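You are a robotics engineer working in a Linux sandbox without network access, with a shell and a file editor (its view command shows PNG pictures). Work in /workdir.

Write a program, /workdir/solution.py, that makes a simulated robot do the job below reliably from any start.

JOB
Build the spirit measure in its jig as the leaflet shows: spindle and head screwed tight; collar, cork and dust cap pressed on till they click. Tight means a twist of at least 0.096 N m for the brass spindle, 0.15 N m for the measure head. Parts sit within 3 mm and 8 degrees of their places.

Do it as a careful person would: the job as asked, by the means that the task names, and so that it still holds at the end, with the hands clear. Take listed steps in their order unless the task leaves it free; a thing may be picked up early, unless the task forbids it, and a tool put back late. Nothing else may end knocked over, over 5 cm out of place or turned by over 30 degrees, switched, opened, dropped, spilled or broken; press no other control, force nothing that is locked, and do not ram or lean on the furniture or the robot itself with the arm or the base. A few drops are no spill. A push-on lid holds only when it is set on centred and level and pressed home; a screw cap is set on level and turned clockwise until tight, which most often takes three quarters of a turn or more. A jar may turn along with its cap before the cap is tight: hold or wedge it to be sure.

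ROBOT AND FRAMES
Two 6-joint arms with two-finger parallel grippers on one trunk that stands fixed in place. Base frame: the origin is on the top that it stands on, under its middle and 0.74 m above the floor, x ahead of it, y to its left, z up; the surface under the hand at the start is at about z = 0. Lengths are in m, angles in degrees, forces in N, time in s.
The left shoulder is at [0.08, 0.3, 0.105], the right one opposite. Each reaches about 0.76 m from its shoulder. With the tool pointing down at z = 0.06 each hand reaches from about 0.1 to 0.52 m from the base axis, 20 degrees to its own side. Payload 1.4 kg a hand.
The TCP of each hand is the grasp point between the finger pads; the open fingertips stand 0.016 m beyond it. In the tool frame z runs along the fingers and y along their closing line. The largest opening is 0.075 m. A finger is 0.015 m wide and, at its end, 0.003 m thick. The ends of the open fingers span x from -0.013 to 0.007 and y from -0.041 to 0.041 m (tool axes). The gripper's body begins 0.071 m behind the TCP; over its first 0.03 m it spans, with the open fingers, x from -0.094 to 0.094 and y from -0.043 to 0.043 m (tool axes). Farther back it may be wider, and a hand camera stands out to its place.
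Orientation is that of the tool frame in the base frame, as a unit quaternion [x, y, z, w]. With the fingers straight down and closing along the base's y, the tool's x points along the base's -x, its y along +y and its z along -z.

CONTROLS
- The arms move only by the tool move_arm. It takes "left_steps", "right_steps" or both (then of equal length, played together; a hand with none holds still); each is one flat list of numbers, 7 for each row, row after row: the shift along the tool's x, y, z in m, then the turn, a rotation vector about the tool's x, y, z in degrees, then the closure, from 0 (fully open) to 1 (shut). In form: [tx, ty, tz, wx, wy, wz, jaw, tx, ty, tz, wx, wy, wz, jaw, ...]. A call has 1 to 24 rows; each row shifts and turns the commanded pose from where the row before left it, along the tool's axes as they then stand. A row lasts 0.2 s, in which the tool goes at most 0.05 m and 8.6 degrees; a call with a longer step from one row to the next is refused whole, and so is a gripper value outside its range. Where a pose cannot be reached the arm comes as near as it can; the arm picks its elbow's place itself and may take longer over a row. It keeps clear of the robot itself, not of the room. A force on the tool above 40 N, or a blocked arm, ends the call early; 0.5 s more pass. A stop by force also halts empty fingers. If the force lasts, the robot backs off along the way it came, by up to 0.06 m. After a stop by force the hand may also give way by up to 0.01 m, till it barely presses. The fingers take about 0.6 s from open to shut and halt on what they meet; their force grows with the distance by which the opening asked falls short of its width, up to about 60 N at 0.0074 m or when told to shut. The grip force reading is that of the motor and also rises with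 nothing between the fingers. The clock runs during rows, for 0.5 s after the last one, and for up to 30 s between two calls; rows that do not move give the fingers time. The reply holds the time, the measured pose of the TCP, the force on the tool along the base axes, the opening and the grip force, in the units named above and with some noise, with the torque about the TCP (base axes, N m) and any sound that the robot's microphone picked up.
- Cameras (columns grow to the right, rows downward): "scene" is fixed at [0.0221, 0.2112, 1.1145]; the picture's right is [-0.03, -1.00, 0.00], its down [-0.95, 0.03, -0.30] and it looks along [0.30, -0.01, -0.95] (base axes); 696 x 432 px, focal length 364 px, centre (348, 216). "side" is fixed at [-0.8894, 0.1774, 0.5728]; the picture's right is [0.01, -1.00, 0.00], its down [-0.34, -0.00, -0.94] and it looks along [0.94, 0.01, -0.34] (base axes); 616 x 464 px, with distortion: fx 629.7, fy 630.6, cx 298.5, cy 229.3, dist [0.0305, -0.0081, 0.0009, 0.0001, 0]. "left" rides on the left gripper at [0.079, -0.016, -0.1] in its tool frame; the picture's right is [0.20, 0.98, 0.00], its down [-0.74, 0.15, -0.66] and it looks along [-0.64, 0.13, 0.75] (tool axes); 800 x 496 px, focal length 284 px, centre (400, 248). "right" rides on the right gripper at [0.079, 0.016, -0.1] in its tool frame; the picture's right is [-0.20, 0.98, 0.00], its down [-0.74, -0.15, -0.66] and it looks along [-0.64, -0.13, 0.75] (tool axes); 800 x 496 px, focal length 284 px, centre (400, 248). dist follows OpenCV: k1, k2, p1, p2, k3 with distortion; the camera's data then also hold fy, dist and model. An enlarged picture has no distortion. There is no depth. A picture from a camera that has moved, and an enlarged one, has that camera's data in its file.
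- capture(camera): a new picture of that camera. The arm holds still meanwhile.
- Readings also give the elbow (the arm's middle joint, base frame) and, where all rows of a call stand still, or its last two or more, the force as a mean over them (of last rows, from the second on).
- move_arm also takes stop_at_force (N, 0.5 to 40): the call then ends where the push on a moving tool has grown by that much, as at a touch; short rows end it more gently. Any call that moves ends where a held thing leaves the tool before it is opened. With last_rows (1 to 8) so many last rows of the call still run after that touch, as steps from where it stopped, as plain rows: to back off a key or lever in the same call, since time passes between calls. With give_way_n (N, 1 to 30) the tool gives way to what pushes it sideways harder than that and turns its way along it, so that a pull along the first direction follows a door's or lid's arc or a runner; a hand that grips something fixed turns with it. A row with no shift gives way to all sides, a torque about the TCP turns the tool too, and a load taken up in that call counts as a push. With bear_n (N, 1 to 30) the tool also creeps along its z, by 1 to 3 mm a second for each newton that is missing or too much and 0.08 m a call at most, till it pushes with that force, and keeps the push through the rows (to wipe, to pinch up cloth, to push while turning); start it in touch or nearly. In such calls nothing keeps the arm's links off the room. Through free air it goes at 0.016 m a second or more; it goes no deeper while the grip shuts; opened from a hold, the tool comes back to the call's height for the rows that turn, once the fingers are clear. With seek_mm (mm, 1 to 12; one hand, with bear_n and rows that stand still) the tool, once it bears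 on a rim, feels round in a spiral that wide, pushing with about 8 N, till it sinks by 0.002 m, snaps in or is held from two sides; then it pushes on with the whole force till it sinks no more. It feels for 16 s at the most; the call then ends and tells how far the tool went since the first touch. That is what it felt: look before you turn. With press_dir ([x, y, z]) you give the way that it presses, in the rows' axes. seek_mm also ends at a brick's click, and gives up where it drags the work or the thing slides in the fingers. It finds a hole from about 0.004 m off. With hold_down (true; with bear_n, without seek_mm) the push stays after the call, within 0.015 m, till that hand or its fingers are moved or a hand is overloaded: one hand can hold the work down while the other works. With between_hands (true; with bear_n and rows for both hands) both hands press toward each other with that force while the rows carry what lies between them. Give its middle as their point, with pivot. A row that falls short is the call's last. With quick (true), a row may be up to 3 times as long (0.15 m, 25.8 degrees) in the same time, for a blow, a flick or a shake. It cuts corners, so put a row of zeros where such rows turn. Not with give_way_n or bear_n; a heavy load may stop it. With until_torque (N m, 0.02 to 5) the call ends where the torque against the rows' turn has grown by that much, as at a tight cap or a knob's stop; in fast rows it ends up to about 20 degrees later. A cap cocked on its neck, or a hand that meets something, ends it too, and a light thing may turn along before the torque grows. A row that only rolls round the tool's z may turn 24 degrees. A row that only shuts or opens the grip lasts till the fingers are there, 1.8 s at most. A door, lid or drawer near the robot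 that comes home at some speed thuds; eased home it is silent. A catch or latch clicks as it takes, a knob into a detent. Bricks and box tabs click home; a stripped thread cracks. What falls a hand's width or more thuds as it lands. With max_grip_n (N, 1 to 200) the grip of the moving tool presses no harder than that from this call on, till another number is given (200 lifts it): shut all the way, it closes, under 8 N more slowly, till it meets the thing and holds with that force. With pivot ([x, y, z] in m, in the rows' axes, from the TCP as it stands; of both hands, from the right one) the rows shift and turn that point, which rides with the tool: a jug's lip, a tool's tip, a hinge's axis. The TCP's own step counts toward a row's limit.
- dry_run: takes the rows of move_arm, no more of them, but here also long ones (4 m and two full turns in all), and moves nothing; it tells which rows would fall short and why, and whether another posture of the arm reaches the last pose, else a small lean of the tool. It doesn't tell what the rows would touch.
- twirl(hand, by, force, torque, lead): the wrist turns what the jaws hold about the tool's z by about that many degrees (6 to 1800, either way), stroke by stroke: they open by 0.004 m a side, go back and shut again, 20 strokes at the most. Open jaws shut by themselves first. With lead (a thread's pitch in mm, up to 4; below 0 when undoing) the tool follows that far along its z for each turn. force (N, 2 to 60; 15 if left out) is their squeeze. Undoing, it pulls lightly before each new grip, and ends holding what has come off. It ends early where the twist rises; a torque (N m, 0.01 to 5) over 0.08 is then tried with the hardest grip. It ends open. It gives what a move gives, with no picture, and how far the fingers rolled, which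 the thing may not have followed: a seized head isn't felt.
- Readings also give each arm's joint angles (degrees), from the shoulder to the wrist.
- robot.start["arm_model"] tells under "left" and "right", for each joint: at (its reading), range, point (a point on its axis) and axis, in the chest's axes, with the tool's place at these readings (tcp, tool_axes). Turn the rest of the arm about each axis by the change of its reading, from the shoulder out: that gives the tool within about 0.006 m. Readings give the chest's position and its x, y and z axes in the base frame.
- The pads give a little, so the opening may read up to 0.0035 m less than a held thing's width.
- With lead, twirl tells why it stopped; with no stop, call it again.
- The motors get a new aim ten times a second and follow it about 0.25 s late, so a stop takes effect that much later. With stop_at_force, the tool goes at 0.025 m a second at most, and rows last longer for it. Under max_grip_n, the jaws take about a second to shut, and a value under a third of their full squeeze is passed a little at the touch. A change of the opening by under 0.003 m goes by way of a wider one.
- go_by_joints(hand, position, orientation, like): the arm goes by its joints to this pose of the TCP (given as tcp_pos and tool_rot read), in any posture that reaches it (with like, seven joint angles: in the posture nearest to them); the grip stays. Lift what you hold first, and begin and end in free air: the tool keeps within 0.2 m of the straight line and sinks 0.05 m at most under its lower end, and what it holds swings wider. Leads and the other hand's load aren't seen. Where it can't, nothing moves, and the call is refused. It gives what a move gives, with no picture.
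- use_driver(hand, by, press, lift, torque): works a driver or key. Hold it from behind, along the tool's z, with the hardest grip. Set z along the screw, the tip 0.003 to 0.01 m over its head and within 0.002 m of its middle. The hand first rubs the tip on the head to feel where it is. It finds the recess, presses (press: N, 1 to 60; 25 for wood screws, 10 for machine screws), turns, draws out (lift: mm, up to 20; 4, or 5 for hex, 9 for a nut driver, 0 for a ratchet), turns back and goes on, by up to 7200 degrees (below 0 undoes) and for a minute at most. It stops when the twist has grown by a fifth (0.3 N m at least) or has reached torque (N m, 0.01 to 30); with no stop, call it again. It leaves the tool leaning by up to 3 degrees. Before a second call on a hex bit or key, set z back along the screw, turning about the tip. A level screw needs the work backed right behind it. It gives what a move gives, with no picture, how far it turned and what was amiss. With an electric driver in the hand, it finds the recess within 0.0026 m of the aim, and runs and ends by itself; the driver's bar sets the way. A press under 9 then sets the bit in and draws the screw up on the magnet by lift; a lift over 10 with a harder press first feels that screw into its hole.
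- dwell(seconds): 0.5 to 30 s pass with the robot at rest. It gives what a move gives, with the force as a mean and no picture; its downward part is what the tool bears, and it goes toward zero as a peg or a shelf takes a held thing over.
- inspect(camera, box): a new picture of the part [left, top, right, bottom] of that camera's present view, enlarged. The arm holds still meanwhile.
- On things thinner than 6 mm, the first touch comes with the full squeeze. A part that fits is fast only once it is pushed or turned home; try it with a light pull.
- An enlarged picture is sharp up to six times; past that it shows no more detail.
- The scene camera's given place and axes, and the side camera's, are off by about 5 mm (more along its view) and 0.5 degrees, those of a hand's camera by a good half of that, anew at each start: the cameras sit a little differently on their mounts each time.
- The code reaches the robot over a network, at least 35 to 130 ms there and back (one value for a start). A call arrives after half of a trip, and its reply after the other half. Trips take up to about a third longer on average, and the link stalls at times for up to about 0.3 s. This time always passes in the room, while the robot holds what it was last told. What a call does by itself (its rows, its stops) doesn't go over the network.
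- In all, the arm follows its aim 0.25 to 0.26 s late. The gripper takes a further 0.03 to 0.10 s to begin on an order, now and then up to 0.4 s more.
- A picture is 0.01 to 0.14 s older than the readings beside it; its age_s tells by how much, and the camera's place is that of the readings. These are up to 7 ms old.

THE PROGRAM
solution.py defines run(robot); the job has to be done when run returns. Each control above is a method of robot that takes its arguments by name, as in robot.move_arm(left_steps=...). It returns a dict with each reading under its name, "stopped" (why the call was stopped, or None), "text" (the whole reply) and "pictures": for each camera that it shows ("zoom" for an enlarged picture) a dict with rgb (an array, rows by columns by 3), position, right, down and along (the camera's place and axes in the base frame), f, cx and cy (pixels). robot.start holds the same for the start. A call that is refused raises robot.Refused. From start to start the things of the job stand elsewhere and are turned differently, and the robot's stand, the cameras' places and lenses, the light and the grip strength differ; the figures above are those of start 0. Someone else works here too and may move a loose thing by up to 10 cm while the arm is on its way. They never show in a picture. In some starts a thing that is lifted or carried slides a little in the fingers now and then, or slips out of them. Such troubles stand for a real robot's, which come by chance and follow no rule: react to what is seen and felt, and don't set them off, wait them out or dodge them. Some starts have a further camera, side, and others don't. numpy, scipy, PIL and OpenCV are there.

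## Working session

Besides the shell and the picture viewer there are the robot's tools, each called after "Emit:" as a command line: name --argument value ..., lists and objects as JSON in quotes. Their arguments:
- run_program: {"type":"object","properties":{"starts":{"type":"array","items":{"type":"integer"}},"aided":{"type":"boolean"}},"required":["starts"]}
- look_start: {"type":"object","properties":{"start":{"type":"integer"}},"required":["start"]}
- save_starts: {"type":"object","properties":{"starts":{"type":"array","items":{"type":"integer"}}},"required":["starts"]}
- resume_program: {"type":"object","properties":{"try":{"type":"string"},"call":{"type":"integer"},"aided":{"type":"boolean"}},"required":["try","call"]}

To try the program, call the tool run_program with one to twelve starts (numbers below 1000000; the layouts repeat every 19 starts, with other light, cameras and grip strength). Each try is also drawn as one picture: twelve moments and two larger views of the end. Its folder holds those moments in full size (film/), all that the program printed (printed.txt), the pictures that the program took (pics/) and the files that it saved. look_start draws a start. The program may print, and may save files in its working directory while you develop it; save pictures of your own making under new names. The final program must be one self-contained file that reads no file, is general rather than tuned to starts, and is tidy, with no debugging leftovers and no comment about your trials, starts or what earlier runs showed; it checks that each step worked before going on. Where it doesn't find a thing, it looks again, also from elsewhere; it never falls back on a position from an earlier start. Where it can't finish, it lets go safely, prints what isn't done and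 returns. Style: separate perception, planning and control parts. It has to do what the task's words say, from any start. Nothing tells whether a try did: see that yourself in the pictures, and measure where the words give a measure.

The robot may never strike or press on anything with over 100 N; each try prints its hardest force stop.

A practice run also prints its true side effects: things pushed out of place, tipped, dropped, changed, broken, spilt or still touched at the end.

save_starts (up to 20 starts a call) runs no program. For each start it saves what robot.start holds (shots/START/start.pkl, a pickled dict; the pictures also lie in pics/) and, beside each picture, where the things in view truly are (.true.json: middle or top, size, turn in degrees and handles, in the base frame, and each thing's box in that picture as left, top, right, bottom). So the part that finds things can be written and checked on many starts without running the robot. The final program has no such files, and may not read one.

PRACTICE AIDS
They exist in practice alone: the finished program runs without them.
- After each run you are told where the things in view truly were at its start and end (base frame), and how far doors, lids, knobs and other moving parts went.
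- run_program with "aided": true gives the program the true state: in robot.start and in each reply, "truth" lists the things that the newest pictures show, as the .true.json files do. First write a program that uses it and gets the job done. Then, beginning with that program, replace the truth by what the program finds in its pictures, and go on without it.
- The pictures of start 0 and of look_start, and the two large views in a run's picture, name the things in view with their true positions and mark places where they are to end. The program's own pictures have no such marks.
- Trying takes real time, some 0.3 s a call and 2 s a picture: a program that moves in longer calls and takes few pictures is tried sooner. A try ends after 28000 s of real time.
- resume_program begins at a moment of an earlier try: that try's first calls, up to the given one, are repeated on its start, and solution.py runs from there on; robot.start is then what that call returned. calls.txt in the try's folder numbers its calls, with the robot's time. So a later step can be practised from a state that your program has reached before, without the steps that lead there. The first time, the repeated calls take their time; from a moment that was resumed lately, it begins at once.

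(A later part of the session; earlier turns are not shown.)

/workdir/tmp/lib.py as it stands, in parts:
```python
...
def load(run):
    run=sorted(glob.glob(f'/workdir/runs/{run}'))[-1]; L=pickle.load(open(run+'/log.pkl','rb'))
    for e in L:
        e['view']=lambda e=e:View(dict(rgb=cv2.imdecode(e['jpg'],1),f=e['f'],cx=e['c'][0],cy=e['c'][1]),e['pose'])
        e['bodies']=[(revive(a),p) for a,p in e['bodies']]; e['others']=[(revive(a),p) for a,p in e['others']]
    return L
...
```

```bash
cd /workdir && cat sol/h_plan.py sol/g_calib.py sol/m_scout.py
```

```text
# ======================================================================================
# Planning
# ======================================================================================

FAR_OUT = np.inf


def hand_spheres(hand, opening):
    """Spheres (x, y, z, radius) in the tool frame that cover the fingers, the gripper and its camera."""
    spheres = []
    for back in np.array([0, 8, 16, 24, 33, 42, 51, 60, 68, 80]) * MM:
        width, thickness = (np.interp(back, Fingers.BACK, v) for v in (Fingers.WIDTH, Fingers.THICKNESS))
        radius = min(thickness / 2, 8 * MM)
        for x in np.linspace(radius, width - radius, int(width / max(7 * MM, 1.5 * radius)) + 2):
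            for y in {radius, thickness - radius}:
                spheres += [(Fingers.EDGE - x, side * (opening / 2 + y), FINGERTIP - radius - back, radius)
                            for side in (-1, 1)]
    spheres += [(x, y, -.088, .018) for x in np.linspace(-.09, .005, 5) for y in (-.035, 0, .035)]
    spheres += [(-.044, 0, z, .045) for z in (-.12, -.15)] + [(-.044, 0, z, .058) for z in (-.18, -.23)]
    spheres += [(x, -.016 * SIDES[hand], -.103, r) for x, r in ((.08, .02), (.05, .012), (.02, .012))]
    return np.array(spheres)


def load_spheres(shape, pose):
    """Spheres that cover a held part, whose pose is given in the tool frame."""
    points = [AROUND[::3] * (shape.width_above(z) / 2 - 3 * MM) + UP * z for z in (3 * MM, shape.height - 3 * MM)]
    if shape.bar is not None:
        points.append([[x, 0, 3 * MM] for x in np.linspace(-1, 1, 9) * shape.extent])
    points = apply(pose, np.vstack(points))
    return np.c_[points, np.full(len(points), 3 * MM)]


def link_spheres(chain):
    """Spheres that cover the upper arm and the forearm."""
    t = np.linspace(0, 1, 7)[:, None]
    points = np.vstack([chain.points[k] + (chain.points[k + 1] - chain.points[k]) * t for k in (1, 2)])
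    return np.c_[points, np.repeat([.045, .06], 7)]


def moved_spheres(pose, spheres):
    return np.c_[apply(pose, spheres[:, :3]), spheres[:, 3]]


def outside(*excess):
    """The distance from a box-like body, given how far a point is beyond each pair of its faces."""
    excess = np.array(excess)
    return np.linalg.norm(np.maximum(excess, 0), axis=0) + np.minimum(excess.max(0), 0)


def box_distance(points, pose, half_x, half_y, top):
    x, y, z = apply(inverse(pose), points).T
    return outside(abs(x) - half_x, abs(y) - half_y, z - top)


def part_distance(points, shape, pose):
    x, y, z = apply(inverse(pose), points).T
    foot = shape.corners[shape.corners[:, 0] > 0.85 * shape.radius, 1].max()
    stem = shape.corners[shape.corners[:, 1] >= min(foot + 1 * MM, shape.height), 0].max()
    radial = np.hypot(x, y)
    distance = np.minimum(outside(radial - shape.radius, z - foot, -z), outside(radial - stem, z - shape.height, -z))
    if shape.bar is not None:
        distance = np.minimum(distance, box_distance(points, pose, shape.bar[0], shape.bar[1], shape.bar[3]))
    return distance


def mast_distance(points):
    """The distance from the pole that leans backward on the robot's trunk."""
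    along, points = rot_y(-25 * DEG)[:, 2], points - UP * 0.1
    return np.linalg.norm(points - np.outer(np.maximum(points @ along, 0), along), axis=1) - 0.025


def guard_distance(hand, pose):
    """How far a hand keeps from where the robot's own guard halts it, near the arms' bases and the trunk."""
    spheres = [(x, side * y, z, r) for x, y, z, r in ((-2, 36, -3, 53), (1, 56, -49, 50), (-59, 37, -57, 69))
               for side in (-1, 1)] + [(89, -18 * SIDES[hand], -109, 54)]
    x, y, z, radius = moved_spheres(pose, np.array(spheres) * MM).T
    ahead, across = x - arm_base('left')[0], abs(abs(y) - arm_base('left')[1])
    found = [outside(abs(ahead) - .005, across - .071, z - .036), outside(np.hypot(ahead, across) - .019, z - .115),
             outside(np.hypot(x, y) - .009, z - .044)]
    return (np.min(found, 0) - radius).min()


class Room:
    """What stands where, and how far a set of spheres keeps from it."""
    FAR = 0.04
    LEEWAY = 12 * MM
    WALL = 0.47    # from the jig, which is bolted to the bench, toward the leaflet
    RANGE = 0.6    # from the jig to the farthest place of a loose thing

    def __init__(self, calibration):
        self.calibration = calibration
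        self.leaflet = self.rest = None
        self.loose = {}
        self.trust = {}         # the merit of the sightings on which the loose parts' poses rest
        self.astray = set()     # the parts that may have fallen over
        self.built = {}
        self.arms = {}
        self.mishaps = []       # tool poses in which a grasp has failed
        self.mistaken = []      # (name, place) where a closer look did not bear a sighting out

    @property
    def jig(self):
        return self.calibration.jig

    def knows(self, name, merit=FAIR_MERIT):
        return name in self.loose and self.trust.get(name, 1.0) > merit

    def doubtful(self, name, point):
        """Whether a part has been sought there in vain, or the wood of the seal rest may pass for it."""
        by_rest = self.rest is not None and box_distance(point, self.rest, *REST_HALF, 1) < 12 * MM
        return (by_rest and name not in SEALS) or any(
            name == other and np.linalg.norm(point - place) < 20 * MM for other, place in self.mistaken)

    def make_sure(self, name, pose):
        """Notes the pose of a loose part that has been seen close up."""
        self.loose[name], self.trust[name] = pose, CLEAR_MERIT + 0.05
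        self.astray.discard(name)

    def on_rest(self, points):
        return box_distance(points, self.rest, *REST_HALF, 1) < 0 if self.rest is not None else points[..., 2] > 1

    def on_plate(self, points):
        return box_distance(points, self.jig, *Jig.HALF, 1) < 0

    def level(self, point):
        """The height of what is under a point."""
        if box_distance(point, self.jig, *Jig.BLOCK[:2], 1) < 0:
            return Jig.LUG_Z[1]
        return REST_HEIGHT * self.on_rest(point) + Jig.THICKNESS * self.on_plate(point)

    def under(self, point):
        """The names of the flat things that are under a point."""
        return ('rest',) * int(self.on_rest(point)) + ('plate',) * int(self.on_plate(point))

    def shift(self, shift):
        """Corrects the places of all that was seen beside the jig."""
        self.leaflet = shifted(self.leaflet, shift)
        self.rest = None if self.rest is None else shifted(self.rest, shift)
        self.loose = {name: shifted(pose, shift) for name, pose in self.loose.items()}

    def open_spots(self, step):
        """A grid of the places on the table where loose things can be."""
        spots = disc(step, self.jig[:3, 3], self.RANGE)
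        spheres = np.c_[spots + UP * 5 * MM, np.zeros(len(spots))]
        return spots[self.distances(spheres, ('rest', 'plate', *self.loose)) > 0]

    def bodies(self, ignore=()):
        """The (shape, pose) of every part that is loose or in the jig."""
        poses = {**self.loose, **{name: self.jig @ pose for name, pose in self.built.items()}}
        return [(SHAPES[name], pose) for name, pose in poses.items() if name not in ignore]

    def bodies_near(self, point, ignore=()):
        """The parts and the jig, as far as they can hide what is at the point."""
        bodies = [(Jig(), self.jig), *self.bodies(ignore)]
        return [(shape, pose) for shape, pose in bodies if np.linalg.norm(pose[:2, 3] - point[:2]) < 0.15]

    def distances(self, spheres, ignore=()):
        """For each sphere its distance from the nearest thing that stands on the table."""
        points = spheres[:, :3]
        found = [outside(np.hypot(points[:, 0], points[:, 1]) - 0.05, points[:, 2] - 0.11), mast_distance(points)]
        found += [box_distance(points, upright(arm_base(hand) * [1, 1, 0]), .04, .105, .01) for hand in SIDES]
        if self.leaflet is not None:
            x, y, z = apply(inverse(self.leaflet), points).T
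            found.append(outside(abs(x) - 0.225, (-0.1 - y) * 0.852 + z * 0.524, z - 0.27, y - 0.13))
            backward = self.jig[:3, 1] * np.sign(self.jig[:3, 1] @ self.leaflet[:3, 1])
            found.append(self.WALL - (points - self.jig[:3, 3]) @ backward)
        if self.jig is not None and 'jig' not in ignore:
            x, y, z = abs(apply(inverse(self.jig), points)).T
            found += [outside(np.hypot(x - Jig.BOLT[0], y - Jig.BOLT[1]) - Jig.BOLT_RADIUS, z - Jig.BOLT[2]),
                      outside(x - Jig.BLOCK[0], y - Jig.BLOCK[1], z - Jig.TOP)]
            if 'plate' not in ignore:
                found.append(outside(x - Jig.HALF[0], y - Jig.HALF[1], z - Jig.THICKNESS - 1 * MM))
        if self.rest is not None and 'rest' not in ignore:
            found.append(box_distance(points, self.rest, *REST_HALF, REST_HEIGHT))
        low, high = points.min(0) - 0.17, points.max(0) + 0.17
        found += [part_distance(points, shape, pose) for shape, pose in self.bodies(ignore)
                  if np.all((pose[:3, 3] > low) & (pose[:3, 3] < high + 0.05))]
        return np.min(found, 0) - spheres[:, 3]

    def clearance(self, hand, pose, spheres, ignore=(), slack=0.0, leeway=0.0):
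        """How far the arm keeps from everything with its tool at the pose; -1 if out of reach.

        slack widens the joints' ranges, and leeway gives up some of the margin round the robot's own body.
        """
        joints = self.calibration.motor_joints(hand, pose, slack)
        if joints is None:
            return -1.0
        shift = self.calibration.shift(hand)
        chain = Chain(hand, joints, shift)
        links, tool = link_spheres(chain), moved_spheres(pose, spheres)
        bulk = tool[tool[:, 3] > 7 * MM]
        found = [self.FAR, self.distances(np.vstack([tool, links[8:]]), ignore).min(),
                 2 * (bulk[:, 2] - bulk[:, 3]).min(),
                 guard_distance(hand, shifted(chain.tool, -shift)) - 6 * MM + leeway,
                 gap(bulk, np.vstack([links[:5], np.r_[chain.points[0] * [1, 1, .4], .05]])) + leeway]
        found += [gap(np.vstack([bulk, links]), other) - 0.02 for name, other in self.arms.items() if name != hand]
        return min(found)


def gap(some, others):
    """The least distance between two sets of spheres."""
    return (np.linalg.norm(some[:, None, :3] - others[:, :3], axis=2) - some[:, 3:] - others[:, 3]).min()


def stance_of(hand, pose):
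    """A tool pose as distance and bearing from the arm's base, height, turn off that bearing, and tilt."""
    x, y, _ = pose[:3, 3] - arm_base(hand)
    heading, tilt = heading_and_tilt(pose)
    bearing = np.arctan2(y, x)
    return np.array([np.hypot(x, y), bearing, pose[2, 3], wrap(heading - bearing), tilt])


def pose_of(hand, stance):
    distance, bearing, height, turn, tilt = stance
    position = arm_base(hand) * [1, 1, 0] + rot_z(bearing)[:, 0] * distance + UP * height
    return tool_pose(position, bearing + turn, tilt)


def stance_path(hand, stances, step=32 * MM, turn=6 * DEG):
    """Poses through the stances in steps that fit into one row each."""
    poses = []
    for a, b in zip(stances, stances[1:]):
        distance, bearing, height, twisting, tilt = b - a
        length = np.linalg.norm([distance, bearing * max(a[0], b[0]), height])
        count = int(np.ceil(max(length / step, np.hypot(bearing + twisting, tilt) / turn) - 0.02))
        poses += [pose_of(hand, a + (b - a) * k / count) for k in range(1, count + 1)]
    return poses


def straight_path(start, goal, step):
    move = untwist(inverse(start) @ goal)
    count = max(1, int(np.ceil(max(np.linalg.norm(move[:3]) / step, np.linalg.norm(move[3:]) / (5 * DEG)))))
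    return [start @ twist(move * k / count) for k in range(1, count + 1)]


def raised(room, hand, stance, height, distance):
    """The nearest stance within reach that is at least that high and at most that far out."""
    for nearer in (0, .03, .06, .1):
        for straighten in (1, .5, 0):
            for more_tilt in np.arange(0, 56, 5) * DEG:
                other = np.array([min(stance[0], distance) - nearer, stance[1], max(stance[2], height),
                                  stance[3] * straighten, stance[4] + more_tilt])
                joints = room.calibration.motor_joints(hand, pose_of(hand, other))
                if joints is not None and joints[3] < 81 * DEG and joints[2] > 34 * DEG:
                    return other
    return stance


def tilted_into_reach(room, hand, pose):
    """The pose, tilted about the fingertips by as little as keeps the wrist off its end."""
    tip = frame(None, apply(pose, UP * FINGERTIP))
    for axis in (pose[:3, 1], rot_z(stance_of(hand, pose)[1])[:, 1]):
        for more_tilt in np.arange(0, 40, 1.0) * DEG:
            other = tip @ twist(np.r_[0, 0, 0, -axis * more_tilt]) @ inverse(tip) @ pose
            if room.calibration.motor_joints(hand, other) is not None:
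                return other
    return pose


class Route:
    """Finds a way through free air for a hand, as low and direct as is safe."""
    # The least height and the greatest distance from the arm's base.
    DETOURS = ((.1, FAR_OUT), (.125, FAR_OUT), (.15, FAR_OUT), (.1, .3), (.18, FAR_OUT), (.15, .3), (.21, FAR_OUT),
               (.15, .22), (.24, FAR_OUT), (.21, .3))

    def __init__(self, room, hand, start, goal, spheres):
        self.room, self.hand, self.spheres, self.goal = room, hand, spheres, goal
        self.slack = (3.5 if room.calibration.motor_joints(hand, start) is not None else 7) * DEG
        self.ends = [self.within_reach(stance_of(hand, pose)) for pose in (start, goal)]
        self.tight = [(pose[:3, 3], max(room.clearance(hand, pose_of(hand, end), spheres, slack=np.pi), least))
                      for pose, end, least in zip((start, goal), self.ends, (-0.1, -0.03))]

    def within_reach(self, stance):
        joints = self.room.calibration.motor_joints(self.hand, pose_of(self.hand, stance), self.slack)
        return raised(self.room, self.hand, stance, 0, FAR_OUT) if joints is None else stance

    def is_free(self, stances, margin):
        """Near its ends a way need not keep more clear of things than the ends themselves do."""
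        for pose in stance_path(self.hand, stances, 16 * MM, 3 * DEG):
            wanted = min(margin, *(least - 2 * MM + 15 * margin * np.linalg.norm(pose[:3, 3] - end)
                                   for end, least in self.tight))
            if self.room.clearance(self.hand, pose, self.spheres, slack=self.slack) < wanted:
                return False
        return True

    def detours(self):
        a, b = self.ends
        yield [a, b]
        for height, distance in self.DETOURS:
            via = ((a, FAR_OUT), (a, distance), (b, distance), (b, FAR_OUT))
            yield [a, *(raised(self.room, self.hand, stance, height, far) for stance, far in via), b]

    def roam(self, margin):
        """Grows a tree of free legs from each end till the two meet."""
        random, trees, (a, b) = np.random.default_rng(0), [[[end]] for end in self.ends], self.ends
        for _ in range(150):
            stance = a + (b - a) * np.clip(random.uniform(-.6, 1.6), 0, 1) + random.normal(0, [.05, .15, .04, .4, .2])
            stance, met = raised(self.room, self.hand, stance, random.uniform(0.05, 0.25), FAR_OUT), []
            for tree in trees:
                branch = min(tree, key=lambda way: np.linalg.norm((way[-1] - stance) * [1, .4, 1, .1, .1]))
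                if self.is_free([branch[-1], stance], margin):
                    tree.append(branch + [stance])
                    met.append(tree[-1])
            if len(met) == 2:
                return met[0] + met[1][-2::-1]
        return None

    def poses(self):
        for margin in (20 * MM, 10 * MM, 2 * MM):
            way = next((way for way in self.detours() if self.is_free(way, margin)), None) or self.roam(margin)
            if way:
                return stance_path(self.hand, way) or [self.goal]
        raise Failure(f'the {self.hand} hand has no free way')


def parking_pose(room, hand):
    """A folded pose, turned away from the other arm as far as the room allows."""
    spheres = hand_spheres(hand, FULL_OPENING)
    poses = [pose_of(hand, [distance, SIDES[hand] * bearing * DEG, .13, 0, 0])
             for bearing in (75, 55, 95, 35, 15, -5, -25) for distance in (.2, .15)]
    return max(poses, key=lambda pose: room.clearance(hand, pose, spheres))


def lookout_poses(room, hand):
    """Free poses from which a hand's camera sees the table round its arm."""
    spheres = hand_spheres(hand, FULL_OPENING)
    poses = [pose_of(hand, [distance, bearing * DEG, .13, 0, tilt * DEG])
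             for distance, tilt, way in ((.2, -10, 1), (.42, 10, -1)) for bearing in np.arange(-100, 101, 40) * way]
    return [pose for pose in poses if room.clearance(hand, pose, spheres) > 0.025
            and np.linalg.norm((pose - room.jig)[:2, 3]) < room.RANGE]


def viewing_poses(room, hand, target, ranges):
    """Free poses whose tool points at the target from one of the ranges."""
    spheres, bearing = hand_spheres(hand, FULL_OPENING), stance_of(hand, frame(None, target))[1]
    poses = [tool_pose(target, bearing + turn * DEG, tilt * DEG) @ frame(None, -UP * distance)
             for turn in (0, -25, 25, -50, 50, -75, 75) for tilt in (0, 15, 30, 45, 58) for distance in ranges]
    return [pose for pose in poses if pose[2, 3] > 0.11 and room.clearance(hand, pose, spheres) > 0.035]


def calibration_poses(room, hand, count):
    """Views of the jig from postures that differ as much as they can."""
    poses = viewing_poses(room, hand, room.jig[:3, 3], (.12, .15, .19, .24, .3))
    if not poses:
        return []
    joints = np.array([room.calibration.motor_joints(hand, pose) for pose in poses]) * [1.5, 1, 1, 1, 1, .6]
    distances = np.array([np.linalg.norm((pose - room.jig)[:3, 3]) for pose in poses])
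    chosen = [int(np.argmin(abs(joints[:, 4]) + abs(joints[:, 5]) + 8 * abs(distances - 0.17)))]
    while len(chosen) < min(count, len(poses)):
        novelty = np.linalg.norm(joints[:, None] - joints[chosen], axis=2).min(1)
        chosen.append(int(np.argmax(novelty / (0.1 + distances))))
    return [poses[k] for k in chosen[:1] + sorted(chosen[1:], key=lambda k: joints[k, 5])]


class Calibration:
    """Where the hands truly are, learned from the pictures that their cameras take of the jig.

    A true joint angle is the motor's plus an offset, a bend under the arm's weight and a play that
    depends on the way the joint last turned. A small twist of the tool and a shift of the whole arm
    take up the rest. The fingertips are taken to be read nearly right in the middle of the arm's range.
    """
    EXPECTED = np.r_[np.zeros(6), np.array([0, .04, .06, .3, .3, 0, -.1, 0, 0, -.08, -.1, -.1]) * DEG, np.zeros(9)]
    SPREAD = np.r_[np.array([1, .8, 1, 3, 3, 4, .01, .04, .06, .35, .3, .01, .12, .03, .03, .1, .12, .12]) * DEG,
                   np.full(3, 0.8 * MM), np.full(3, 0.25 * DEG), np.full(3, 3 * MM)]
    MIDDLE = Chain('left', joints_for('left', tool_pose([0.4, 0.3, 0.12], 0, 0))).jacobian()[:3]
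    JOINT_NOISE = np.array([.08, .04, .04, .12, .12, .15]) * DEG

    def __init__(self):
        self.values = {hand: self.EXPECTED.copy() for hand in SIDES}
        self.jig = self._first_jig = None
        self._sightings = []

    def set_rough_jig(self, pose):
        self.jig = self._first_jig = pose

    def count(self, hand):
        return sum(sighting[0] == hand for sighting in self._sightings)

    def play(self, hand):
        return self.values[hand][12:18]

    def shift(self, hand):
        return self.values[hand][24:] - self.MIDDLE @ self.values[hand][:6]

    def _correction(self, hand, joints, sense):
        values = self.values[hand]
        return values[:6] + values[6:12] * Chain(hand, joints).gravity_torques() + values[12:18] * sense

    def chain(self, hand, joints, sense):
        chain = Chain(hand, joints + self._correction(hand, joints, sense), self.shift(hand))
        chain.tool = chain.tool @ twist(self.values[hand][18:24])
        return chain

    def motor_joints(self, hand, pose, slack=0.0):
        """The motor angles for a true tool pose, or None if the arm cannot take it."""
        true = joints_for(hand, shifted(pose, -self.shift(hand)) @ inverse(twist(self.values[hand][18:24])))
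        if true is None:
            return None
        joints = true - self._correction(hand, true - self.values[hand][:6], 0.0)
        return joints if np.all((joints > LOWEST - slack) & (joints < HIGHEST + slack)) else None

    def learn(self, hand, joints, sense, fit):
        """Takes in a fit of the jig that was made with the arm at these motor angles."""
        seen = inverse(self.chain(hand, joints, sense).tool) @ fit.pose
        self._sightings.append((hand, joints, sense, seen, fit.covariance))
        DATA.append(('sighting', hand, joints, sense, seen, fit.covariance, self._first_jig))
        for tolerance in (np.inf, 100, 30, 30):
            self._improve(tolerance)

    def _improve(self, tolerance):
        """One step toward the likeliest values. Sightings that miss by more than the tolerance count less."""
        hands, size = list(SIDES), len(self.EXPECTED)
        jig_off = np.r_[(self.jig - self._first_jig)[:2, 3], wrap(yaw_of(self.jig) - yaw_of(self._first_jig))]
        weights = np.r_[self.SPREAD, self.SPREAD, 8 * MM, 8 * MM, 1.5 * DEG] ** -2
        information = np.diag(weights)
        pull = -weights * np.concatenate([self.values[hand] - self.EXPECTED for hand in hands] + [jig_off])
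        turn = np.kron(np.eye(2), self.jig[:3, :3])
        for hand, joints, sense, seen, covariance in self._sightings:
            chain = self.chain(hand, joints, sense)
            placed = chain.tool @ seen
            miss = turn @ untwist(inverse(self.jig) @ placed)
            by_joint, axes = chain.jacobian(placed[:3, 3]), chain.tool[:3, :3]
            by_tool = np.block([[axes, np.cross(axes.T, placed[:3, 3] - chain.tool[:3, 3]).T], [0 * axes, axes]])
            slopes, first = np.zeros((6, len(weights))), hands.index(hand) * size
            by_shift, by_bend = np.eye(6, 3), by_joint * chain.gravity_torques()
            slopes[:, first:first + size] = np.hstack([by_joint - by_shift @ self.MIDDLE, by_bend, by_joint * sense,
                                                       by_tool, by_shift])
            slopes[[0, 1, 5], [-3, -2, -1]] = -1
            weight = np.linalg.inv(2 * turn @ covariance @ turn.T + by_joint * self.JOINT_NOISE ** 2 @ by_joint.T
                                   + np.diag(np.repeat([0.15 * MM, 0.05 * DEG], 3) ** 2))
            weight /= 1 + miss @ weight @ miss / tolerance
            information += slopes.T @ weight @ slopes
            pull -= slopes.T @ weight @ miss
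        step = np.linalg.solve(information, pull)
        for k, hand in enumerate(hands):
            self.values[hand] = self.values[hand] + step[k * size:(k + 1) * size]
        self.jig = upright(self.jig[:3, 3] + [step[-3], step[-2], 0], yaw_of(self.jig) + step[-1])



class Scout:
    """Takes the arms to where the cameras see what is needed."""
    VIEWS = 8

    def __init__(self, room, arms, lookout):
        self.room, self.arms, self.lookout = room, arms, lookout

    def find_fixtures(self):
        """If the arms hide the jig or the leaflet, they are drawn straight in, and the hands look as well."""
        lookout = self.lookout
        if lookout.note_fixtures(lookout.scene_sight()):
            return
        for inward in (0, 45, -20):
            for arm in self.arms.values():
                bearing = stance_of(arm.hand, arm.pose)[1]
                turn = np.clip(-SIDES[arm.hand] * inward * DEG - bearing, -90 * DEG, 90 * DEG)
                arm.travel(pose_of(arm.hand, [0.2, bearing, 0.13, turn, 0]))
                self.room.arms[arm.hand] = arm.bulk()
            if lookout.note_fixtures(lookout.scene_sight()):
                return
            if any(lookout.note_fixtures(lookout.hand_sight(arm)) for arm in self.arms.values()):
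                return
        raise Failure('the jig and its leaflet are not in sight')

    def sweep(self, arm, names):
        """Looks from one pose after another till the parts are found."""
        for pose in lookout_poses(self.room, arm.hand):
            if all(self.room.knows(name) for name in names):
                return
            with suppress(Failure):
                arm.travel(pose)
            self.lookout.look_around(arm)

    def measure_mount(self, arm):
        """Finds where the hand's camera sits from how it sees the fingers; False unless three views agree."""
        tool, spread = inverse(arm.mount), np.repeat([3.5 * MM, 0.3 * DEG], 3)
        for opening in (FULL_OPENING, 20 * MM, 45 * MM):
            arm.open_to(opening)
            fit = self.lookout.sight_fingers(arm, tool, spread)
            if fit.support < 0.55:
                return False
            tool, spread = fit.pose, fit.covariance * 1.5
        arm.mount = inverse(tool)
        return True

    def calibrate(self, arm):
        """Learns an arm's errors from views of the jig; False if it has seen too little."""
        room, measured, jig = self.room, False, self.room.jig
        for count in (self.VIEWS, 2 * self.VIEWS):
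            for pose in calibration_poses(room, arm.hand, count):
                if room.calibration.count(arm.hand) < self.VIEWS:
                    with suppress(Failure):
                        arm.travel(pose)
                        measured = measured or self.measure_mount(arm)
                        if measured:
                            self.lookout.sight_jig(arm)
        self.lookout.correct_scene((room.jig - jig)[:3, 3])
        v = room.calibration.values[arm.hand]; note(arm.hand, room.calibration.count(arm.hand), v[:18] / DEG, v[18:21] * 1000, v[21:24] / DEG, room.jig[:2, 3] * 1000, self.lookout.scene_error * 1000)  #dev
        return room.calibration.count(arm.hand) >= 2
```

```bash
cd /workdir && ls runs | tail -12; cat tmp/run_g.py; cat mk.sh; grep -n "head" runs/039_start338/notes.txt | head -20
```

```text
038_start300
038_start319
039_start228
039_start229
039_start230
039_start231
039_start232
039_start233
039_start234
039_start235
039_start236
039_start338

def run(robot):
    robot = Spy(robot)
    try:
        play = Arm.play
        def spy_play(self, commands, *a, **k):
            play(self, commands, *a, **k)
            if self.joints[2] < 55 * DEG:
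                note('   play', len(commands), 'lead', (commands[max(-2, -len(commands))] - self.joints)[1:4] / DEG, 'q', self.joints[1:4] / DEG, 'model', self.friction.lead(self.joints, 0)[1:4] / DEG, (self.friction.lead(self.joints, 1) - self.friction.lead(self.joints, 0))[1:4] / DEG, 'F', self._reading[self.hand + '_wrist_force'], 'tip', apply(self.pose, [Fingers.EDGE, 0, FINGERTIP]) * 1000)
        Arm.play = spy_play
        builder = Builder(robot); watch(builder); builder.prepare(); CHECKPOINT('ready')
        name = 'measure head'; fitter = Fitter(builder.room, builder.inspector, name)
        for _ in range(4):
            try:
                if name in builder.room.astray: builder.identify(name, builder.room.loose[name])
                for _ in range(6):
                    take, put = builder.planned(plan_transfer, name)
                    if builder.pick(name, take): break
                else: raise Failure('cannot be taken')
                if put: builder.handler.put_down(builder.arm, name, put)
                print('relayed'); break
            except Failure as failure:
                note('FAILURE', failure); print(failure); TROUBLE(name, failure); builder.get_clear(fitter)
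    except Exception:
        import traceback; note(traceback.format_exc())
    finally:
        save()
#!/bin/sh
# usage: mk.sh extra files...   builds a development solution.py
cd /workdir; cat sol/[a-y]_*.py tmp/dev.py "$@" > solution.py; python -c "import ast;ast.parse(open('solution.py').read())"
1:[0]     9 seen: bar 0.73/-7, spring 0.65/-6, housing 0.40/-7, spindle 0.60/-6, red 0.64/-6, tube 0.67/-7, green 0.54/-7, head 0.59/-5, collar 0.88/-5, cork 0.67/-7, cap 0.85/-5 
392:  742 ===== measure head
393:  742 checkpoint measure head call 463
395:[144]   765 seen: head 0.40/5 
396:[145]   765 locate measure head 0.82 [ 5.24 -1.56 -0.17] z -0.57
397:[146]   765 locate measure head 0.88 [0.13 0.   0.01] z -0.56
400:[148]   775 locate measure head 0.79 [-0.46  3.26 -0.01] z -0.57
401:[149]   775 locate measure head 0.89 [ 0.21  0.01 -0.13] z -0.70
403:[150]   780 locate measure head 0.54 [ 0.61 -0.59  0.3 ] z -0.41
408:  787 shut measure head 0.20 35.40
409:  787 FAILURE measure head the fingers missed the measure head
410:  787    true measure head [0.0, 0.062] yaw -77.00 tilt 0 [0.781, -0.159]
415:  797 FAILURE measure head the right hand was stopped
416:  797    true measure head [0.0, 0.062] yaw -77.00 tilt 0 [0.781, -0.159]
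600:[163]  2199 seen: head 0.15/-152!! 
615:[164]  2337 seen: head 0.15/-169!! 
640:<run_path>.Failure: the measure head could not be fitted
```

```bash
cd /workdir && sed -n 1,75p sol/i_carry.py; sed -n 392,425p runs/039_start338/notes.txt; ls runs/039_start338/ runs/039_start338/pics | tail -60
```

```text
RANK_COST = 0.7    # of each step down in the order of the ways to let a part go


def stack_top(room):
    return max([Jig.TOP] + [pose[2, 3] + SHAPES[name].height for name, pose in room.built.items()])


def grasp_pose(part, heading, tilt, grip):
    """The tool's pose on a standing part, with the pads' lowest corner at the grip's height over its foot.

    The more the tool tilts, the nearer to that corner the pads take the part.
    """
    edge = Fingers.EDGE if tilt >= 0 else Fingers.EDGE - Fingers.WIDTH[0]
    corner = part[:3, 3] + UP * grip - rot_z(heading)[:, 0] * edge * max(0.0, 1 - abs(tilt) / (45 * DEG))
    return tool_pose(corner, heading, tilt) @ frame(None, (-edge, 0, -FINGERTIP))


def usual_width(name):
    return SHAPES[name].width_above(STEPS[name].grip * MM)


def wide_opening(width):
    """The opening with which the fingers pass a part that wide."""
    return min(width + 18 * MM, FULL_OPENING)


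@dataclass
class Grasp:
    """A way to take a part from the table or to put it there; retreat leads from it into free air.

    grip is the height of the fingertips over the point that lies so far along the part's axis.
    """
    hand: str
    part: np.ndarray
    heading: float
    tilt: float
    grip: float
    along: float
    width: float
    retreat: np.ndarray = None
    cost: float = 0.0

    @property
    def pose(self):
        return grasp_pose(self.part @ frame(None, UP * self.along), self.heading, self.tilt, self.grip)

    @property
    def aim(self):
        """A little deeper than the pose where the fingers lie flat, lest they squeeze the part out."""
        return shifted(self.pose, rot_z(self.heading)[:, 0] * np.interp(self.tilt / DEG, [45, 65], [0, 3.5 * MM]))

    @property
    def hover(self):
        return shifted(self.pose, self.retreat)

    @property
    def held(self):
        return inverse(self.pose) @ self.part


def posture_cost(room, hand, pose):
    """Grows as the wrist turns, as the joints near their ends and as the elbow straightens."""
    joints = room.calibration.motor_joints(hand, pose, np.pi)
    near_end = np.maximum(0, 1 - np.minimum(joints - LOWEST, HIGHEST - joints) / (10 * DEG))
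    straight = max(0, 2 - joints[2] / (28 * DEG))
    return 0.5 * (joints[4] ** 2 + joints[5] ** 2) + (near_end ** 2).sum() + 2 * straight ** 2


def mishap_cost(room, pose):
    """Grows near the poses in which a grasp has failed."""
    apart = [untwist(inverse(failed) @ pose) / np.repeat([25 * MM, 25 * DEG], 3) for failed in room.mishaps]
    return sum(1.5 * np.exp(-difference @ difference) for difference in apart)


  742 ===== measure head
  742 checkpoint measure head call 463
  755 grasp right 70.00 11.01 grip 54.77
[144]   765 seen: head 0.40/5 
[145]   765 locate measure head 0.82 [ 5.24 -1.56 -0.17] z -0.57
[146]   765 locate measure head 0.88 [0.13 0.   0.01] z -0.56
  765 grasp right 72.00 10.81 grip 55.69
[147]   775 seen:  
[148]   775 locate measure head 0.79 [-0.46  3.26 -0.01] z -0.57
[149]   775 locate measure head 0.89 [ 0.21  0.01 -0.13] z -0.70
  775 reach [ 28.82   3.69 -41.47]
[150]   780 locate measure head 0.54 [ 0.61 -0.59  0.3 ] z -0.41
  780 reach [ 4.84 -1.34 -2.73]
  782 reach [ -4.24   0.02 -12.38]
  783 reach [-1.71  0.4   4.24]
  784 reach [ 0.08  0.45 -1.  ]
  787 shut measure head 0.20 35.40
  787 FAILURE measure head the fingers missed the measure head
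  787    true measure head [0.0, 0.062] yaw -77.00 tilt 0 [0.781, -0.159]
  787 checkpoint trouble call 483
  791 SHORT [ 0.07 -6.15 23.56 -7.94  0.02  0.  ]
  795   call 486 move_arm stopped in row 17 (right hand): the arm was blocked; the commanded pose is now t []
  797   call 487 go_by_joints stopped (right hand): the force on the tool passed its limit at 40 N (the readin []
  797 FAILURE measure head the right hand was stopped
  797    true measure head [0.0, 0.062] yaw -77.00 tilt 0 [0.781, -0.159]
  797 checkpoint trouble call 488
  798   call 489 move_arm stopped in row 1 (right hand): the arm was blocked (hand on something outside);  []
  799   call 490 go_by_joints stopped (right hand): the arm was blocked (hand on something outside); the comma []
[151]   799 seen:  
  890   call 492 move_arm stopped in row 1 (right hand): the force on the tool passed its limit at 40 N (t []
  892   call 493 go_by_joints stopped (right hand): the force on the tool passed its limit at 40 N (the readin []
  896   call 494 move_arm stopped in row 1 (right hand): the force on the tool passed its limit at 40 N (t ['right hand out of reach, approached as far as the arm can: row 1 (row 1: joint 3 at its end (1 is at the shoul']
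  897   call 495 go_by_joints stopped (right hand): the force on the tool passed its limit at 40 N (the readin []
  904   call 496 move_arm stopped in row 1 (right hand): the force on the tool passed its limit at 40 N (t []
514_zoom.json
514_zoom.png
515_zoom.json
515_zoom.png
518_right.json
518_right.png
519_zoom.json
519_zoom.png
520_zoom.json
520_zoom.png
522_zoom.json
522_zoom.png
528_scene.json
528_scene.png
533_scene.json
533_scene.png
536_right.json
536_right.png
553_right.json
553_right.png
569_right.json
569_right.png
586_right.json
586_right.png
602_right.json
602_right.png
618_right.json
618_right.png
634_right.json
634_right.png
650_right.json
650_right.png
666_right.json
666_right.png
682_right.json
682_right.png
698_right.json
698_right.png
714_right.json
714_right.png
730_right.json
730_right.png
746_right.json
746_right.png
758_right.json
758_right.png
760_right.json
760_right.png
762_right.json
762_right.png
764_right.json
764_right.png
766_right.json
766_right.png
768_right.json
768_right.png
770_right.json
770_right.png
772_right.json
772_right.png
```

```bash
cd /workdir && cat sol/g_views.py; python - <<'E'
import pickle, numpy as np
np.set_printoptions(precision=2, suppress=True, linewidth=200)
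D=pickle.load(open('runs/039_start338/data.pkl','rb'))
for d in D:
    if d[0]=='call' and 760<d[1]<830:
        print(round(d[1],1), d[2], 'cmd', np.degrees(d[3]), 'q', np.degrees(d[4]), d[5], round(d[7]*1000,1))
E
```

```text
def part_corners(name, pose):
    shape = SHAPES[name]
    return apply(pose, [(x * shape.extent, y * shape.radius, z) for x in (-1, 1) for y in (-1, 1)
                        for z in (0, shape.height)])


class Inspector:
    """Measures single parts, loose, held or built in, with a hand's camera."""

    def __init__(self, room):
        self.room = room

    def identify(self, arm, name, middles, search, level=None):
        """The pose of a part that lies in any way with its middle near one of the points, or None."""
        shape = SHAPES[name]
        view = arm.look(middles, np.hypot(shape.extent, shape.height / 2) + search + 10 * MM)
        others = [arm.fingers, *self.room.bodies_near(middles[0], (name,))]
        return find_attitude(Sight(view, covered(view, finger_pieces(arm))), name, middles, others, search, level)

    def locate(self, arm, name, before=None):
        """Corrects a loose part's pose, perhaps building on an earlier fit; None if it is not there."""
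        guess, doubt = self.room.loose[name], 25 * MM if before is None else 3 * MM
        spread = loose_spread(name, guess, doubt)
        if before is not None:
            spread = before.covariance + np.diag(np.square([.8 * MM, .8 * MM, .5 * MM, .3 * DEG, .3 * DEG, .3 * DEG]))
        view, others = arm.look(part_corners(name, guess), doubt), [arm.fingers, *self.room.bodies((name,))]
        fit = fit_part(view, name, guess, spread, others, doubt)
        note('locate', name, fit.support, (fit.position - guess[:3, 3]) * 1000, 'z', fit.position[2] * 1000, view=view, bodies=[(SHAPES[name], fit.pose)], others=[arm.fingers])
        if fit.support < 0.3 and before is not None:
            view = arm.look(part_corners(name, guess), 10 * MM)
            wider = fit_part(view, name, guess, loose_spread(name, guess, 10 * MM), others, 10 * MM)
            note('wider', name, wider.support, (wider.position - guess[:3, 3]) * 1000, view=view, bodies=[(SHAPES[name], wider.pose)], others=[arm.fingers])
            fit = wider if wider.support > 0.45 else fit
        if fit.support < 0.3:
            return before if fit.support > 0.1 else None
        self.room.loose[name] = fit.pose
        return fit

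    def pinpoint(self, arm, name):
        """Makes sure of the loose part over which the hand hovers, with a wide and a close view."""
        fit = self.locate(arm, name)
        if fit is None:
            self.room.astray.add(name)
            raise Failure(f'the {name} is not as it was seen')
        fit.covariance += np.diag(np.square([1 * MM, 1 * MM, 1 * MM, 0, 0, 0]))
        return self.locate(arm, name, fit) or fit

    def measure_hold(self, arm, name, doubt, others=()):
        """Corrects the pose of the part in the hand; False if it was not made out."""
        shape, held = arm.load
        corners = part_corners(name, arm.pose @ held)
        view = arm.look([corners, corners - UP * 10 * MM], 4 * doubt)
        fit = fit_held(view, name, arm.pose, held, [arm.fingers, *others], doubt)
        new = inverse(arm.pose) @ fit.pose
        note('held', name, fit.support, new[:3, 3] * 1000, (new - held)[:3, 3] * 1000, new[:2, 2] / DEG, view=view, bodies=[(shape, fit.pose)], others=[arm.fingers])
        if fit.support < 0.3:
            return False
        arm.load = shape, new
        return True

    def check_hold(self, arm, name, view, others=()):
        """Measures the part in the hand anew if the view shows that it has slid."""
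        shape, held = arm.load
        fit = fit_held(view, name, arm.pose, held, [arm.fingers, *others], 0.7 * MM)
        slid = np.linalg.norm(apply(fit.pose - arm.pose @ held, [0 if shape.bar is None else shape.extent, 0, 0]))
        note('check', fit.support, slid * 1000)
        if fit.support < 0.3 or slid > 0.8 * MM + shape.roughness:
            self.measure_hold(arm, name, (2 if fit.support < 0.4 else 1) * MM, others)

    def stack(self):
        """The jig with all that is in it."""
        return Group([(Jig(), np.eye(4))] + [(SHAPES[name], pose) for name, pose in self.room.built.items()])

    def stack_corners(self):
        top = stack_top(self.room)
        half = Jig.HALF if top < 0.08 else Jig.BLOCK[:2]
        return apply(self.room.jig, np.vstack([level_border(*half, max(top - 0.09, 0), 0.02), UP * top]))

    def fit_stack(self, view, jig, others):
        """The jig's pose in a view, from the outline of all that is built."""
        middle = frame(None, UP * max(stack_top(self.room) - 0.04, 0))
        stack = Group([(self.stack(), inverse(middle))])
        spread = np.array([1.5 * MM, 1.5 * MM, 0.8 * MM, .4 * DEG, .4 * DEG, .4 * DEG])
        fit = best_fit(view, stack, jig @ middle, spread, others, 4 * MM)
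        note('stack', fit.support, untwist(inverse(self.room.jig @ middle) @ fit.pose) * np.repeat([1000, 1 / DEG], 3), view=view, bodies=[(stack, fit.pose)], others=others)
        return fit.pose @ inverse(middle)

    def sight_axis(self, arm, name, jig):
        """The jig's pose and that of the part which guides the held one, as this hand sees them."""
        room, guide = self.room, STEPS[name].guide
        shape, held = arm.load
        view = arm.look(np.vstack([self.stack_corners(), part_corners(name, arm.pose @ held)]), 5 * MM)
        self.check_hold(arm, name, view, [(self.stack(), jig)])
        others = [arm.fingers, (shape, arm.pose @ arm.load[1])]
        jig = self.fit_stack(view, jig, others)
        if guide == 'jig':
            return jig, jig
        others += [(SHAPES[other], jig @ pose) for other, pose in room.built.items() if other != guide]
        spread = np.array([.4 * MM, .4 * MM, .15 * MM, .15 * DEG, .15 * DEG, .3 * DEG])
        fit = fit_outline(view, SHAPES[guide], jig @ room.built[guide], spread, others, reach=1.0 * MM)
        note('guide', fit.support, fit.points, (inverse(jig) @ fit.pose)[:3, 3] * 1000, (inverse(jig) @ fit.pose)[:2, 2] / DEG)
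        return jig, fit.pose

    def measure_seat(self, arm, name, jig, heights, yaw=0.0):
        """The jig's pose, and the fit in its frame of a part that stands on its axis at about one of the heights."""
        shape, guesses = SHAPES[name], [upright(UP * height, yaw) for height in heights]
        corners = [part_corners(name, jig @ guess) for guess in guesses]
        view = arm.look(np.vstack([self.stack_corners(), *corners]), 8 * MM)
        jig = self.fit_stack(view, jig, [arm.fingers, (shape, jig @ guesses[0])])
        spread = np.array([.4 * MM, .4 * MM, 3 * MM, 1 * DEG, 1 * DEG, 1 * DEG])
        others = [arm.fingers, (self.stack(), jig)]
        fits = [best_fit(view, shape, jig @ guess, spread, others, 8 * MM) for guess in guesses]
        fit = max(fits, key=lambda fit: fit.support)
        note('seat', name, fit.support, (inverse(jig) @ fit.pose)[:3, 3] * 1000, (inverse(jig) @ fit.pose)[:2, 2] / DEG, view=view, bodies=[(self.stack(), jig), (shape, fit.pose)], others=[arm.fingers])
        fit.pose = inverse(jig) @ fit.pose
        return jig, fit

    def shows_colour(self, arm, name, jig, pose):
        """Whether a part's colour shows at that pose in the jig."""
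        view = arm.look(part_corners(name, jig @ pose), 30 * MM)
        sight = Sight(view, covered(view, finger_pieces(arm)))
        share = colour_share(sight, SHAPES[name], jig @ pose, [arm.fingers, (self.stack(), jig)])
        note('colour', name, share, view=view, bodies=[(SHAPES[name], jig @ pose)])
        return share > 0.3
760.4 right cmd [10.1  58.6  47.64  5.94 -2.1   1.39] q [-18.87  28.9   80.28  28.81  -1.71   1.62] [-11.5, 3.7, -2.8] 27.8
764.2 right cmd [10.1  58.6  47.64  5.94 -2.1   1.39] q [10.3  58.96 48.1   5.47 -2.4   1.41] [-8.7, 0.0, -2.8] 27.8
774.6 right cmd [ 9.74 58.57 49.29  2.33 -2.05  1.42] q [ 9.72 58.53 49.81  2.41 -2.1   1.4 ] [6.5, 0.0, 0.3] 27.8
780.2 right cmd [10.22 71.79 31.34  7.06 -1.69  1.56] q [10.26 71.87 31.99  7.59 -1.68  1.39] [-9.1, -1.8, -0.5] 27.8
781.8 right cmd [10.3  72.73 30.56  5.57 -1.15  1.53] q [10.3  74.71 26.32  7.14 -1.2   1.39] [1.3, 0.2, -0.8] 27.8
783.3 right cmd [10.31 74.52 26.05  9.24 -1.13  1.41] q [10.23 77.93 21.14 11.84 -1.26  1.42] [9.8, 1.0, -0.7] 27.8
784.5 right cmd [10.24 76.79 20.87 12.85 -1.36  1.44] q [10.22 78.02 19.31 14.1  -1.33  1.41] [-1.0, -0.2, -0.6] 27.8
786.7 right cmd [10.24 76.79 20.87 12.85 -1.36  1.44] q [10.22 78.22 18.81 13.2  -1.31  1.38] [0.4, -0.6, -1.9] 0.2
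788.0 right cmd [10.23 77.74 18.54 13.15 -1.25  1.4 ] q [10.27 76.94 17.31 12.59 -1.25  1.41] [-6.7, -1.2, 1.9] 13.9
790.6 right cmd [10.28 71.91 24.72  7.42 -1.2   1.43] q [10.2  78.53  1.42 15.41 -1.28  1.4 ] [10.3, 1.6, 12.9] 13.9
794.6 right cmd [ 9.97 40.84 68.49 15.06 -2.11  1.23] q [10.24 74.4  14.79 16.88 -1.33  1.5 ] [-6.2, -1.2, 2.8] 75.1
797.9 right cmd [10.29 75.84 23.53 18.63 -1.21  1.42] q [10.28 76.28 23.91 18.63 -1.27  1.41] [-143.4, -26.2, 1.4] 75.1
```

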